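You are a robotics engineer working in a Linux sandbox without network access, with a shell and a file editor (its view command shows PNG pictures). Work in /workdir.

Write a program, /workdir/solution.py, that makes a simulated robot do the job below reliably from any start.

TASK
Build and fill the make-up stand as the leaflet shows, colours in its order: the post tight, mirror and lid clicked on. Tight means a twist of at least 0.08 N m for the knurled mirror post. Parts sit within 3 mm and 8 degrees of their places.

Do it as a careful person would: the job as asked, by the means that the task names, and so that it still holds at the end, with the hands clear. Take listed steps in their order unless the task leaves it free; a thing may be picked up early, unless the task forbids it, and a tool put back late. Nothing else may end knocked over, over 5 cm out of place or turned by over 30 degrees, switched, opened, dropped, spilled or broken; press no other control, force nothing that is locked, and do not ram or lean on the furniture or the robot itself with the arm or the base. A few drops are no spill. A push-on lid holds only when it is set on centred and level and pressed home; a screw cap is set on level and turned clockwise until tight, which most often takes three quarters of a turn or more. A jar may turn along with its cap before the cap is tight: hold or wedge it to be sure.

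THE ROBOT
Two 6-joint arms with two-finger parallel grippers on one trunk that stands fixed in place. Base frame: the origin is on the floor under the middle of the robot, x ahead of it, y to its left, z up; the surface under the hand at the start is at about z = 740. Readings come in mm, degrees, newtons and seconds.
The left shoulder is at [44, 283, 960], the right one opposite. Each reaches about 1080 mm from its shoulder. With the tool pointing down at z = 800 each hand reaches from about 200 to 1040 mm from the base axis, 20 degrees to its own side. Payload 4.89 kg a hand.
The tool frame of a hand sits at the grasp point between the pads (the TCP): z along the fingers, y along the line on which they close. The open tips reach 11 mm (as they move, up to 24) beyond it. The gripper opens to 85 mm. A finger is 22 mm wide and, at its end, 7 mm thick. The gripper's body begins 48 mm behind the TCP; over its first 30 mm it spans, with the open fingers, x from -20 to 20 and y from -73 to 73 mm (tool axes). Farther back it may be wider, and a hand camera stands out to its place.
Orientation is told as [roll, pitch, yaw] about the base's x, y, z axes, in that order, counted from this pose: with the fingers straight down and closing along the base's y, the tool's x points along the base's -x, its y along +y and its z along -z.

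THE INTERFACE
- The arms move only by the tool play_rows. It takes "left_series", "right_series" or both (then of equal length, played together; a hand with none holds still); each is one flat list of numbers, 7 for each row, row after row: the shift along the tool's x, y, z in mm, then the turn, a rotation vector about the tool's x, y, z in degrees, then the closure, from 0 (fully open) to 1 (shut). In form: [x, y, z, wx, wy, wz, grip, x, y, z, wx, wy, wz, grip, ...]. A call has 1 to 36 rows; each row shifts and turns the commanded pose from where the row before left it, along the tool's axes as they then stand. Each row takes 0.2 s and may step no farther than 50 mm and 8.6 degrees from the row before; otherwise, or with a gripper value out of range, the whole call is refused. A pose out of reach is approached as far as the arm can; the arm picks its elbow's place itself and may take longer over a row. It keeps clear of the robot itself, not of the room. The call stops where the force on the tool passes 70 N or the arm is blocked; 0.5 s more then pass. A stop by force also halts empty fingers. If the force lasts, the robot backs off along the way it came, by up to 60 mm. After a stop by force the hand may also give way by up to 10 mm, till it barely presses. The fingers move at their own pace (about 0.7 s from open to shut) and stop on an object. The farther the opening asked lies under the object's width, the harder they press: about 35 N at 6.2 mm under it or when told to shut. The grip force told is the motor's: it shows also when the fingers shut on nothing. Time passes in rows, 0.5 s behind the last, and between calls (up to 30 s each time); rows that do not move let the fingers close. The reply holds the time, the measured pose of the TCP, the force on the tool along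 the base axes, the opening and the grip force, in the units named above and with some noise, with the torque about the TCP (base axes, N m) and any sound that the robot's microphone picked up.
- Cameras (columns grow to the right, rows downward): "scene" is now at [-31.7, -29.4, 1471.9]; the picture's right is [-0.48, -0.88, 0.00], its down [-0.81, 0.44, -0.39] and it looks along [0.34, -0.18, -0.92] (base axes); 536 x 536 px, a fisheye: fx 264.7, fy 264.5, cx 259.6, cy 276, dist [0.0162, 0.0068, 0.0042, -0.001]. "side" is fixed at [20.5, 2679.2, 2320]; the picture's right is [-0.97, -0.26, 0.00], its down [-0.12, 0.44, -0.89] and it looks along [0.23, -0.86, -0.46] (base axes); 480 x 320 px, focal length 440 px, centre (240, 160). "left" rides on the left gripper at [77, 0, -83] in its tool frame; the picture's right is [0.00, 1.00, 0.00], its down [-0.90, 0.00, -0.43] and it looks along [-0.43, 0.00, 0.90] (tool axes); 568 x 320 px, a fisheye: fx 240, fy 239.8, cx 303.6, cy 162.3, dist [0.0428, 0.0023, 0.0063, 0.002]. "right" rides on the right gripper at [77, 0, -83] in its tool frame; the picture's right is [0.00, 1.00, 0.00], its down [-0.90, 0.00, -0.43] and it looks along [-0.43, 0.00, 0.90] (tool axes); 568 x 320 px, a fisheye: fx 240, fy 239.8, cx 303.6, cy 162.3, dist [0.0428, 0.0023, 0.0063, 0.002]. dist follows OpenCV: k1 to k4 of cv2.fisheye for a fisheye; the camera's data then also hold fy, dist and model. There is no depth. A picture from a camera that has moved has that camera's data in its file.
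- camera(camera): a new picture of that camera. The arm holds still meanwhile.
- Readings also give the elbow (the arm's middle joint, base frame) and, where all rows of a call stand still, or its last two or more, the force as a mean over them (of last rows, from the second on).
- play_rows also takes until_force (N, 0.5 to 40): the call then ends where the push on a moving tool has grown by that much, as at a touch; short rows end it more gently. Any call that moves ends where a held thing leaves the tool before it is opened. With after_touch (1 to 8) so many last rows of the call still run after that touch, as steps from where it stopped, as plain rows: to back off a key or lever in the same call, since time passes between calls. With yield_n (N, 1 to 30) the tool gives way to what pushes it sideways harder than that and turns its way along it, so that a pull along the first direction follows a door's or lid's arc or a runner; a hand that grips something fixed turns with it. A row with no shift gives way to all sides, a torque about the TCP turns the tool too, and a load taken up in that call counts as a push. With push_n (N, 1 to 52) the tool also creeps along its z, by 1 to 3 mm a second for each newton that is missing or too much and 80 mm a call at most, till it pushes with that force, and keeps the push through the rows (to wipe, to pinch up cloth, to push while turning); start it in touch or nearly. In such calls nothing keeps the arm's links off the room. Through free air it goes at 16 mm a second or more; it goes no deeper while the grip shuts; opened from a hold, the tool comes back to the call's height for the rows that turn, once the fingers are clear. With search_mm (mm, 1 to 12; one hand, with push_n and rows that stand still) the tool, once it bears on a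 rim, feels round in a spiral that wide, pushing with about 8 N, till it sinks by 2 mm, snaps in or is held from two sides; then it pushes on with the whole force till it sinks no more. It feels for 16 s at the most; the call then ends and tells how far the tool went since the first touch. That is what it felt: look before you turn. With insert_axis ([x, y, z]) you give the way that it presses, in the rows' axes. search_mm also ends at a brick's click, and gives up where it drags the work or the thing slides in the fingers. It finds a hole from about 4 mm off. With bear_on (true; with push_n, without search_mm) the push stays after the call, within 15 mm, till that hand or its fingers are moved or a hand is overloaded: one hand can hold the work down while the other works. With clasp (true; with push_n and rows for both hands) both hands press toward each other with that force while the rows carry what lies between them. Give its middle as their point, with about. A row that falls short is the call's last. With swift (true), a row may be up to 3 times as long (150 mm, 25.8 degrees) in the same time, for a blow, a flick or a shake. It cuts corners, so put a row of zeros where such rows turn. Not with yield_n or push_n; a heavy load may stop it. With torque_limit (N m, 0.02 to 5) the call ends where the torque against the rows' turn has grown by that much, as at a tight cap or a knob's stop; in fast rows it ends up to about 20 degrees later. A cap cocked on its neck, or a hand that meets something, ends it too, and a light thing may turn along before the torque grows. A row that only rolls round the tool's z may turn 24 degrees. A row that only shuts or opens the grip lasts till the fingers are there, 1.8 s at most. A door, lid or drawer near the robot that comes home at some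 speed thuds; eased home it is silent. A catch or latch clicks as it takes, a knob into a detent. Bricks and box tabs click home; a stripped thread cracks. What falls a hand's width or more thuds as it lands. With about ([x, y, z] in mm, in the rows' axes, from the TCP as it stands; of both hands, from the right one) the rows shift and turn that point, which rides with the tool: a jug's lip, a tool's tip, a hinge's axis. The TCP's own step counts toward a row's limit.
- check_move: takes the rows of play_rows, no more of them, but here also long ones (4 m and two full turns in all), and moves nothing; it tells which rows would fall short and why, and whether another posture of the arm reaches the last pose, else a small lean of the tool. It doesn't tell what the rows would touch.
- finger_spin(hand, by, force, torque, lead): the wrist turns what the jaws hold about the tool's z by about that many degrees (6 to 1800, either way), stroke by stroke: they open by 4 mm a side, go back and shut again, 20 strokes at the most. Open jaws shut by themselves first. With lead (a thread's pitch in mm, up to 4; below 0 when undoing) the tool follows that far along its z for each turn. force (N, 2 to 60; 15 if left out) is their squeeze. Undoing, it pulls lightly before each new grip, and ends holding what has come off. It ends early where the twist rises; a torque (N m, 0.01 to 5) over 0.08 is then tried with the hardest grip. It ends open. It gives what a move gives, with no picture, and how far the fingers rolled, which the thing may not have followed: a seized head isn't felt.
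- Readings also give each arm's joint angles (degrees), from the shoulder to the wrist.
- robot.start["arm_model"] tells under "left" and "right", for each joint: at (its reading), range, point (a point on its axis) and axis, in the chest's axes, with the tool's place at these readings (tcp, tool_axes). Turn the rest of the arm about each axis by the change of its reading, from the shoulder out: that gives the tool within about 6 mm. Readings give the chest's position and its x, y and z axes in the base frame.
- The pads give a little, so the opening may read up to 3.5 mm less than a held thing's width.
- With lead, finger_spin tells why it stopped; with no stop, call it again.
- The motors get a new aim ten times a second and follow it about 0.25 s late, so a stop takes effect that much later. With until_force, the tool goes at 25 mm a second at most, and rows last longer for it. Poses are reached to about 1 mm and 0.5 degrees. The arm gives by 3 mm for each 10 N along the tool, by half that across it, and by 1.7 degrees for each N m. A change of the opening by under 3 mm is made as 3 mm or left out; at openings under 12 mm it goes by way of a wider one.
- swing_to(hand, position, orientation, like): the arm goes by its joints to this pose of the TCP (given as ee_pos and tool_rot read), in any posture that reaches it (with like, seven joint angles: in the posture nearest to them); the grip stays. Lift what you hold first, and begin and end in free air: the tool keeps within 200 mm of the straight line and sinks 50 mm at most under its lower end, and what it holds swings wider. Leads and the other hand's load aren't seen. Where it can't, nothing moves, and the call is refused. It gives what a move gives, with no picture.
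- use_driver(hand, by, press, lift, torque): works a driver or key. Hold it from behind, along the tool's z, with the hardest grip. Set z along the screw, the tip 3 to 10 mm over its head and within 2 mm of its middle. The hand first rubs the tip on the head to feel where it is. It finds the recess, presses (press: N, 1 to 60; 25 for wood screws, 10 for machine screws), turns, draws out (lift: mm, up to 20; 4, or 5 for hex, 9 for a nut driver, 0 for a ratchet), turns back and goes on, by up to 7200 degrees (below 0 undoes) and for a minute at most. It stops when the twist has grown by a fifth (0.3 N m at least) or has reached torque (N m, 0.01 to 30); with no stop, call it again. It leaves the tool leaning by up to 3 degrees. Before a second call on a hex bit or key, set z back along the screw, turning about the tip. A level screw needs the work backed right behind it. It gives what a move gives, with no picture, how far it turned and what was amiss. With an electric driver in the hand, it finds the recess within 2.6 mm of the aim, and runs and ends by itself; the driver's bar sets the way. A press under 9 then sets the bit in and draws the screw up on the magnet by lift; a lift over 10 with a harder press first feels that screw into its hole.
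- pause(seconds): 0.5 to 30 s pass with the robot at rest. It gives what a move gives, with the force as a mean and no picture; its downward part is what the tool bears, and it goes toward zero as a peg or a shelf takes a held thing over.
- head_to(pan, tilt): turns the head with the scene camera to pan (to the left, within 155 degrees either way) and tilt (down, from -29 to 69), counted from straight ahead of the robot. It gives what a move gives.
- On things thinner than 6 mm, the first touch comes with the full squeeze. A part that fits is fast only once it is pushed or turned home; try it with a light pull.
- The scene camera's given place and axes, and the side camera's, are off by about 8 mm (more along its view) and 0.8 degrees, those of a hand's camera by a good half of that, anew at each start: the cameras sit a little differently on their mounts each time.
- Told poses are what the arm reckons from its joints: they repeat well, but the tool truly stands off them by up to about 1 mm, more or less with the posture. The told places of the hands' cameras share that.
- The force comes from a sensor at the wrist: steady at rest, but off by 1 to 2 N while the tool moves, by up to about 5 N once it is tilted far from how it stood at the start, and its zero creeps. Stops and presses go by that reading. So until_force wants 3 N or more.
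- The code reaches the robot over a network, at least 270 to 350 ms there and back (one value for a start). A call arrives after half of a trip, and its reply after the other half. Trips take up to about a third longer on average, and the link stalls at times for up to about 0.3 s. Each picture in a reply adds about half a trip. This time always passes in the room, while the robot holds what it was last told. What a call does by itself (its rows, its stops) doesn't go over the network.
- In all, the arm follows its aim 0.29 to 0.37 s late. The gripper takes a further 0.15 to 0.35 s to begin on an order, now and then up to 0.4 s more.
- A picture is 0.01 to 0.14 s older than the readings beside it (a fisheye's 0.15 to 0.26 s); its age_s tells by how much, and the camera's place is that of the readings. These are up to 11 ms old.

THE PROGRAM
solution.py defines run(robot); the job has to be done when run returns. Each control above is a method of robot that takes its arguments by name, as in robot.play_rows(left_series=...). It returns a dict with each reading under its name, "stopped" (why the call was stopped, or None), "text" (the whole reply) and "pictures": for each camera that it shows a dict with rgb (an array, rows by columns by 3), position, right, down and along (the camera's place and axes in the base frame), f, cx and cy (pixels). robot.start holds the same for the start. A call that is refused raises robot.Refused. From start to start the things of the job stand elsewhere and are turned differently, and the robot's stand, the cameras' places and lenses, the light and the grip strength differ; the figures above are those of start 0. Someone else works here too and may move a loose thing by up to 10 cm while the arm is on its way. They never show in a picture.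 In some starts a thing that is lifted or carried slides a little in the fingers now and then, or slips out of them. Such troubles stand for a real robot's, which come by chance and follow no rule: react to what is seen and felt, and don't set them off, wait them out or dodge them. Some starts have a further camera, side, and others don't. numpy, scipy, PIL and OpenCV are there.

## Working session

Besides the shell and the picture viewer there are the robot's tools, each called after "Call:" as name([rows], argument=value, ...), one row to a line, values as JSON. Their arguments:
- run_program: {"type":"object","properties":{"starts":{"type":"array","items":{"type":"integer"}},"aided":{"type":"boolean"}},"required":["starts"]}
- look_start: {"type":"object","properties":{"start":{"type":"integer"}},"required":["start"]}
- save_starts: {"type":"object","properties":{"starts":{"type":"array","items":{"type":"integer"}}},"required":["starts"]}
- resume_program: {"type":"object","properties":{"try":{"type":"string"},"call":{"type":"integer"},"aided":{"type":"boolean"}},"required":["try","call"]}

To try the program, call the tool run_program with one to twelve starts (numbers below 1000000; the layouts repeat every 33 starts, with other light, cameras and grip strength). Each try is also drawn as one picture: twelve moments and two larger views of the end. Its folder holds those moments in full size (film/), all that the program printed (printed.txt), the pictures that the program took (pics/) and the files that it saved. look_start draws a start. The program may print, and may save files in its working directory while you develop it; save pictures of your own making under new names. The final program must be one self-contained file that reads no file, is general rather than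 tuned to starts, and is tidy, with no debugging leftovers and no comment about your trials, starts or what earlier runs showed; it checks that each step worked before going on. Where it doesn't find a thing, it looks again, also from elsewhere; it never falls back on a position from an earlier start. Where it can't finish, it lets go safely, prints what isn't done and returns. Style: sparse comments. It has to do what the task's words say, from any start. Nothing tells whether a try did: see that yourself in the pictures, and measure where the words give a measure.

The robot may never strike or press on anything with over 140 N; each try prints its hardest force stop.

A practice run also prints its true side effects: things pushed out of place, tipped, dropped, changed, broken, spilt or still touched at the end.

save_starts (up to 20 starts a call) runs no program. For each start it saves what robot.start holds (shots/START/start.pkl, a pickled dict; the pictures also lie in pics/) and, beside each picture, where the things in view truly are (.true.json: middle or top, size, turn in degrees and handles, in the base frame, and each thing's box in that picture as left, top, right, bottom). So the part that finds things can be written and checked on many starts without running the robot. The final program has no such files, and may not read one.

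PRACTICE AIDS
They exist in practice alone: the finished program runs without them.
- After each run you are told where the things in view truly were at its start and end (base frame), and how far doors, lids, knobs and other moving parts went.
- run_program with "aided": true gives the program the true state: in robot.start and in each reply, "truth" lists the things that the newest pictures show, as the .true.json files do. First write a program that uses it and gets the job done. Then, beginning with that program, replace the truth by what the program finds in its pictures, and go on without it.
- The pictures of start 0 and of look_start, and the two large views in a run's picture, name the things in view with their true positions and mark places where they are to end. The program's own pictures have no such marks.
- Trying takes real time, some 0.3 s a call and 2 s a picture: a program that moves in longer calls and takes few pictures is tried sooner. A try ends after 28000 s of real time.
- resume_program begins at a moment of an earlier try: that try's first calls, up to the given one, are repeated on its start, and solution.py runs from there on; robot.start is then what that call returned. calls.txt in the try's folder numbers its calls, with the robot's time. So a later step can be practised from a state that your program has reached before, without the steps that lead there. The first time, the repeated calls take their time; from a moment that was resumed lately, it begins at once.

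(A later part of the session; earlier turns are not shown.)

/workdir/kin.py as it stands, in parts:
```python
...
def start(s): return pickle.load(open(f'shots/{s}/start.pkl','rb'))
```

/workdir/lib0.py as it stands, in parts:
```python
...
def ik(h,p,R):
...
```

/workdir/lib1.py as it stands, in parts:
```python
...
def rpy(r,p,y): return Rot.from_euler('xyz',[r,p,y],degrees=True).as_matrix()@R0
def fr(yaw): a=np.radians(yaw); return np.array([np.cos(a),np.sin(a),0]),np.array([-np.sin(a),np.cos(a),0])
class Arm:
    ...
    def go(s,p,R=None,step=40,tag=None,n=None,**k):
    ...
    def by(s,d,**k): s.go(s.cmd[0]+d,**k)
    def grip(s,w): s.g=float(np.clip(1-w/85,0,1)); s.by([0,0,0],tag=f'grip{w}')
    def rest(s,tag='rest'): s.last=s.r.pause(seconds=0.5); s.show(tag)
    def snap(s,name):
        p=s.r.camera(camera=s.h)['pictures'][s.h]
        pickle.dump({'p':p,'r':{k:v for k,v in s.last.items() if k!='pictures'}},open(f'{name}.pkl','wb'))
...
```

View /tmp/m.png

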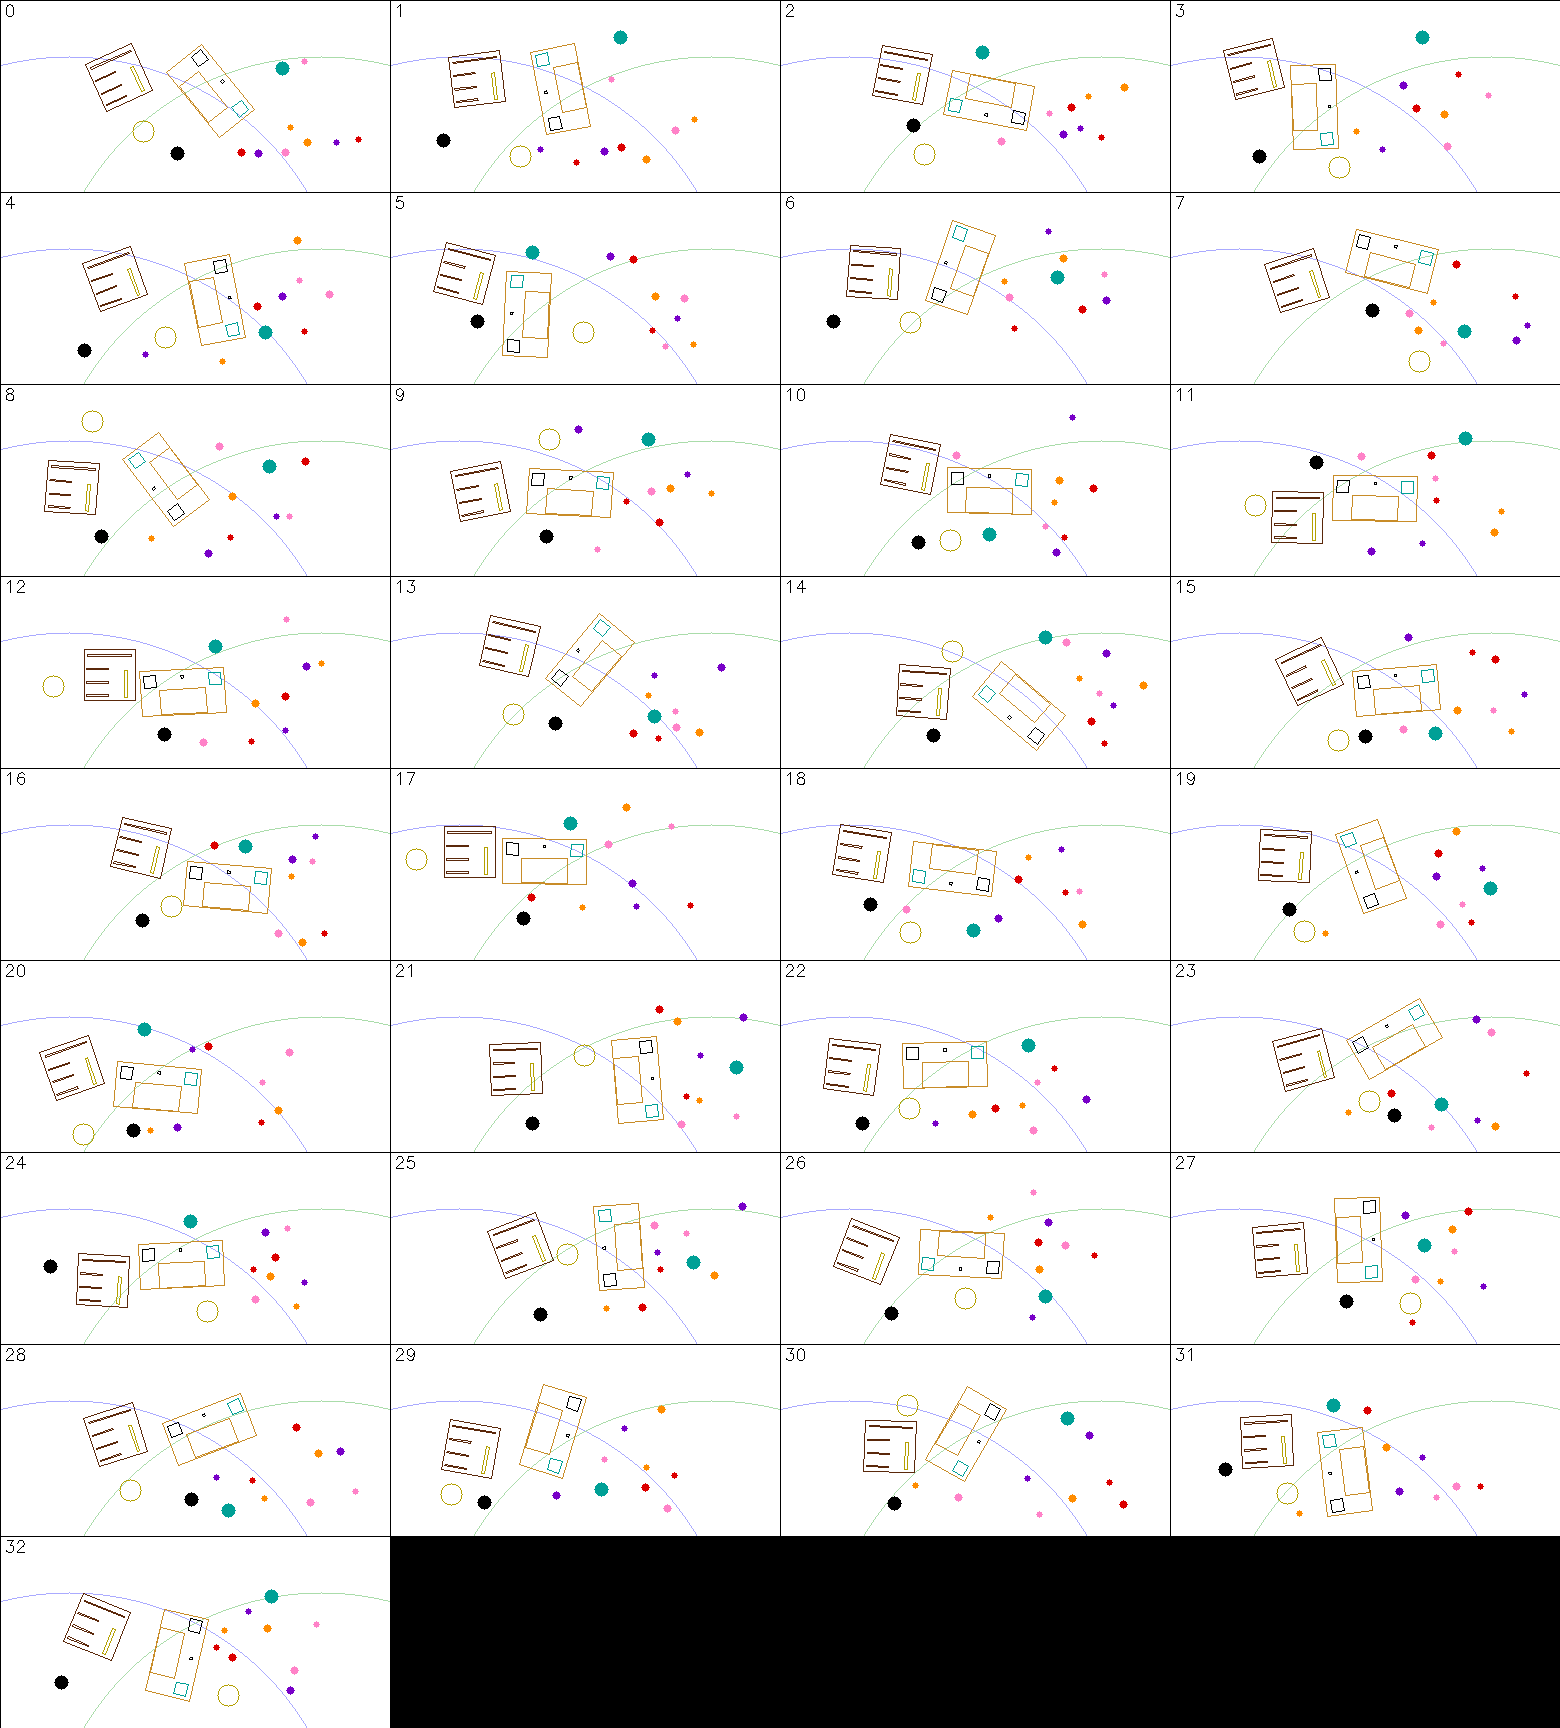

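```bash
cd /workdir && (cat lib1.py; sed -n '/^LIM/,/return np.degrees(\[-s/p' lib0.py; cat <<'E'
def run(robot):
    L,Rr=Arm(robot,'left'),Arm(robot,'right')
    L.go([450,520,1050],rpy(0,0,0)); Rr.go([600,-300,1000],rpy(0,0,0))
    T={t['name']:t for t in robot.start['truth']}
    b=T['bamboo stand base']
    if abs(b['centre'][0]-840)<25 and 10<b['yaw']<30:
        u,v=fr(b['yaw']); p=np.array([*b['centre'][:2],740.])+6*v
        a=L; a.g=1-30/85
        a.go(p+[0,0,200],rpy(0,0,b['yaw'])); a.go(p+[0,0,60],tag='above'); a.go(p+[0,0,39],step=5,tag='down'); a.grip(0); a.rest()
        for i in range(4): a.by([-15,0,0],step=5,tag='drag')
        a.go(a.cmd[0]+[-30,0,0],rpy(0,0,b['yaw']-35),n=20,tag='turn'); a.rest()
        for i in range(4): a.by([0,0,1.5]); a.rest('lift')
        a.by([-30,0,0],step=5,tag='carry'); a.by([0,0,-6],step=2,tag='set'); a.grip(30); a.by([0,0,150]); a.snap('after'); a.go([450,520,1050],rpy(0,0,0))
    a=Rr
    for n,t in T.items():
        if 'polish' not in n and 'lipstick' not in n and 'pot' not in n and 'cup' not in n: continue
        p=np.array([*t['centre'][:2],t['foot_top_z'][1]+(-2 if 'polish' in n else -8)])
        if ik('right',p+[0,0,110],rpy(0,0,0))[1]<5 or p[1]>150: continue
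        a.g=1-(t['size'][0]+20)/85
        a.go([*a.cmd[0][:2],940]); a.go([*p[:2],940]); a.go(p+[0,0,35]); a.go(p,step=12); a.grip(0)
        a.by([0,0,110],tag=n+' up')
        if a.last['right_width']<2: continue
        a.snap(n.replace(' ','_')+'0'); q=a.cmd[0].copy()
        a.go([680,-100,q[2]],step=30,tag='there'); a.go(q,step=30,tag='back'); a.snap(n.replace(' ','_')+'1')
        a.go(p+[0,0,15]); a.go(p-[0,0,3],step=2,until_force=4); a.grip(t['size'][0]+20); a.by([0,0,60])
    a.go([600,-300,1000])
E
) > solution.py
```

```text
(no output)
```

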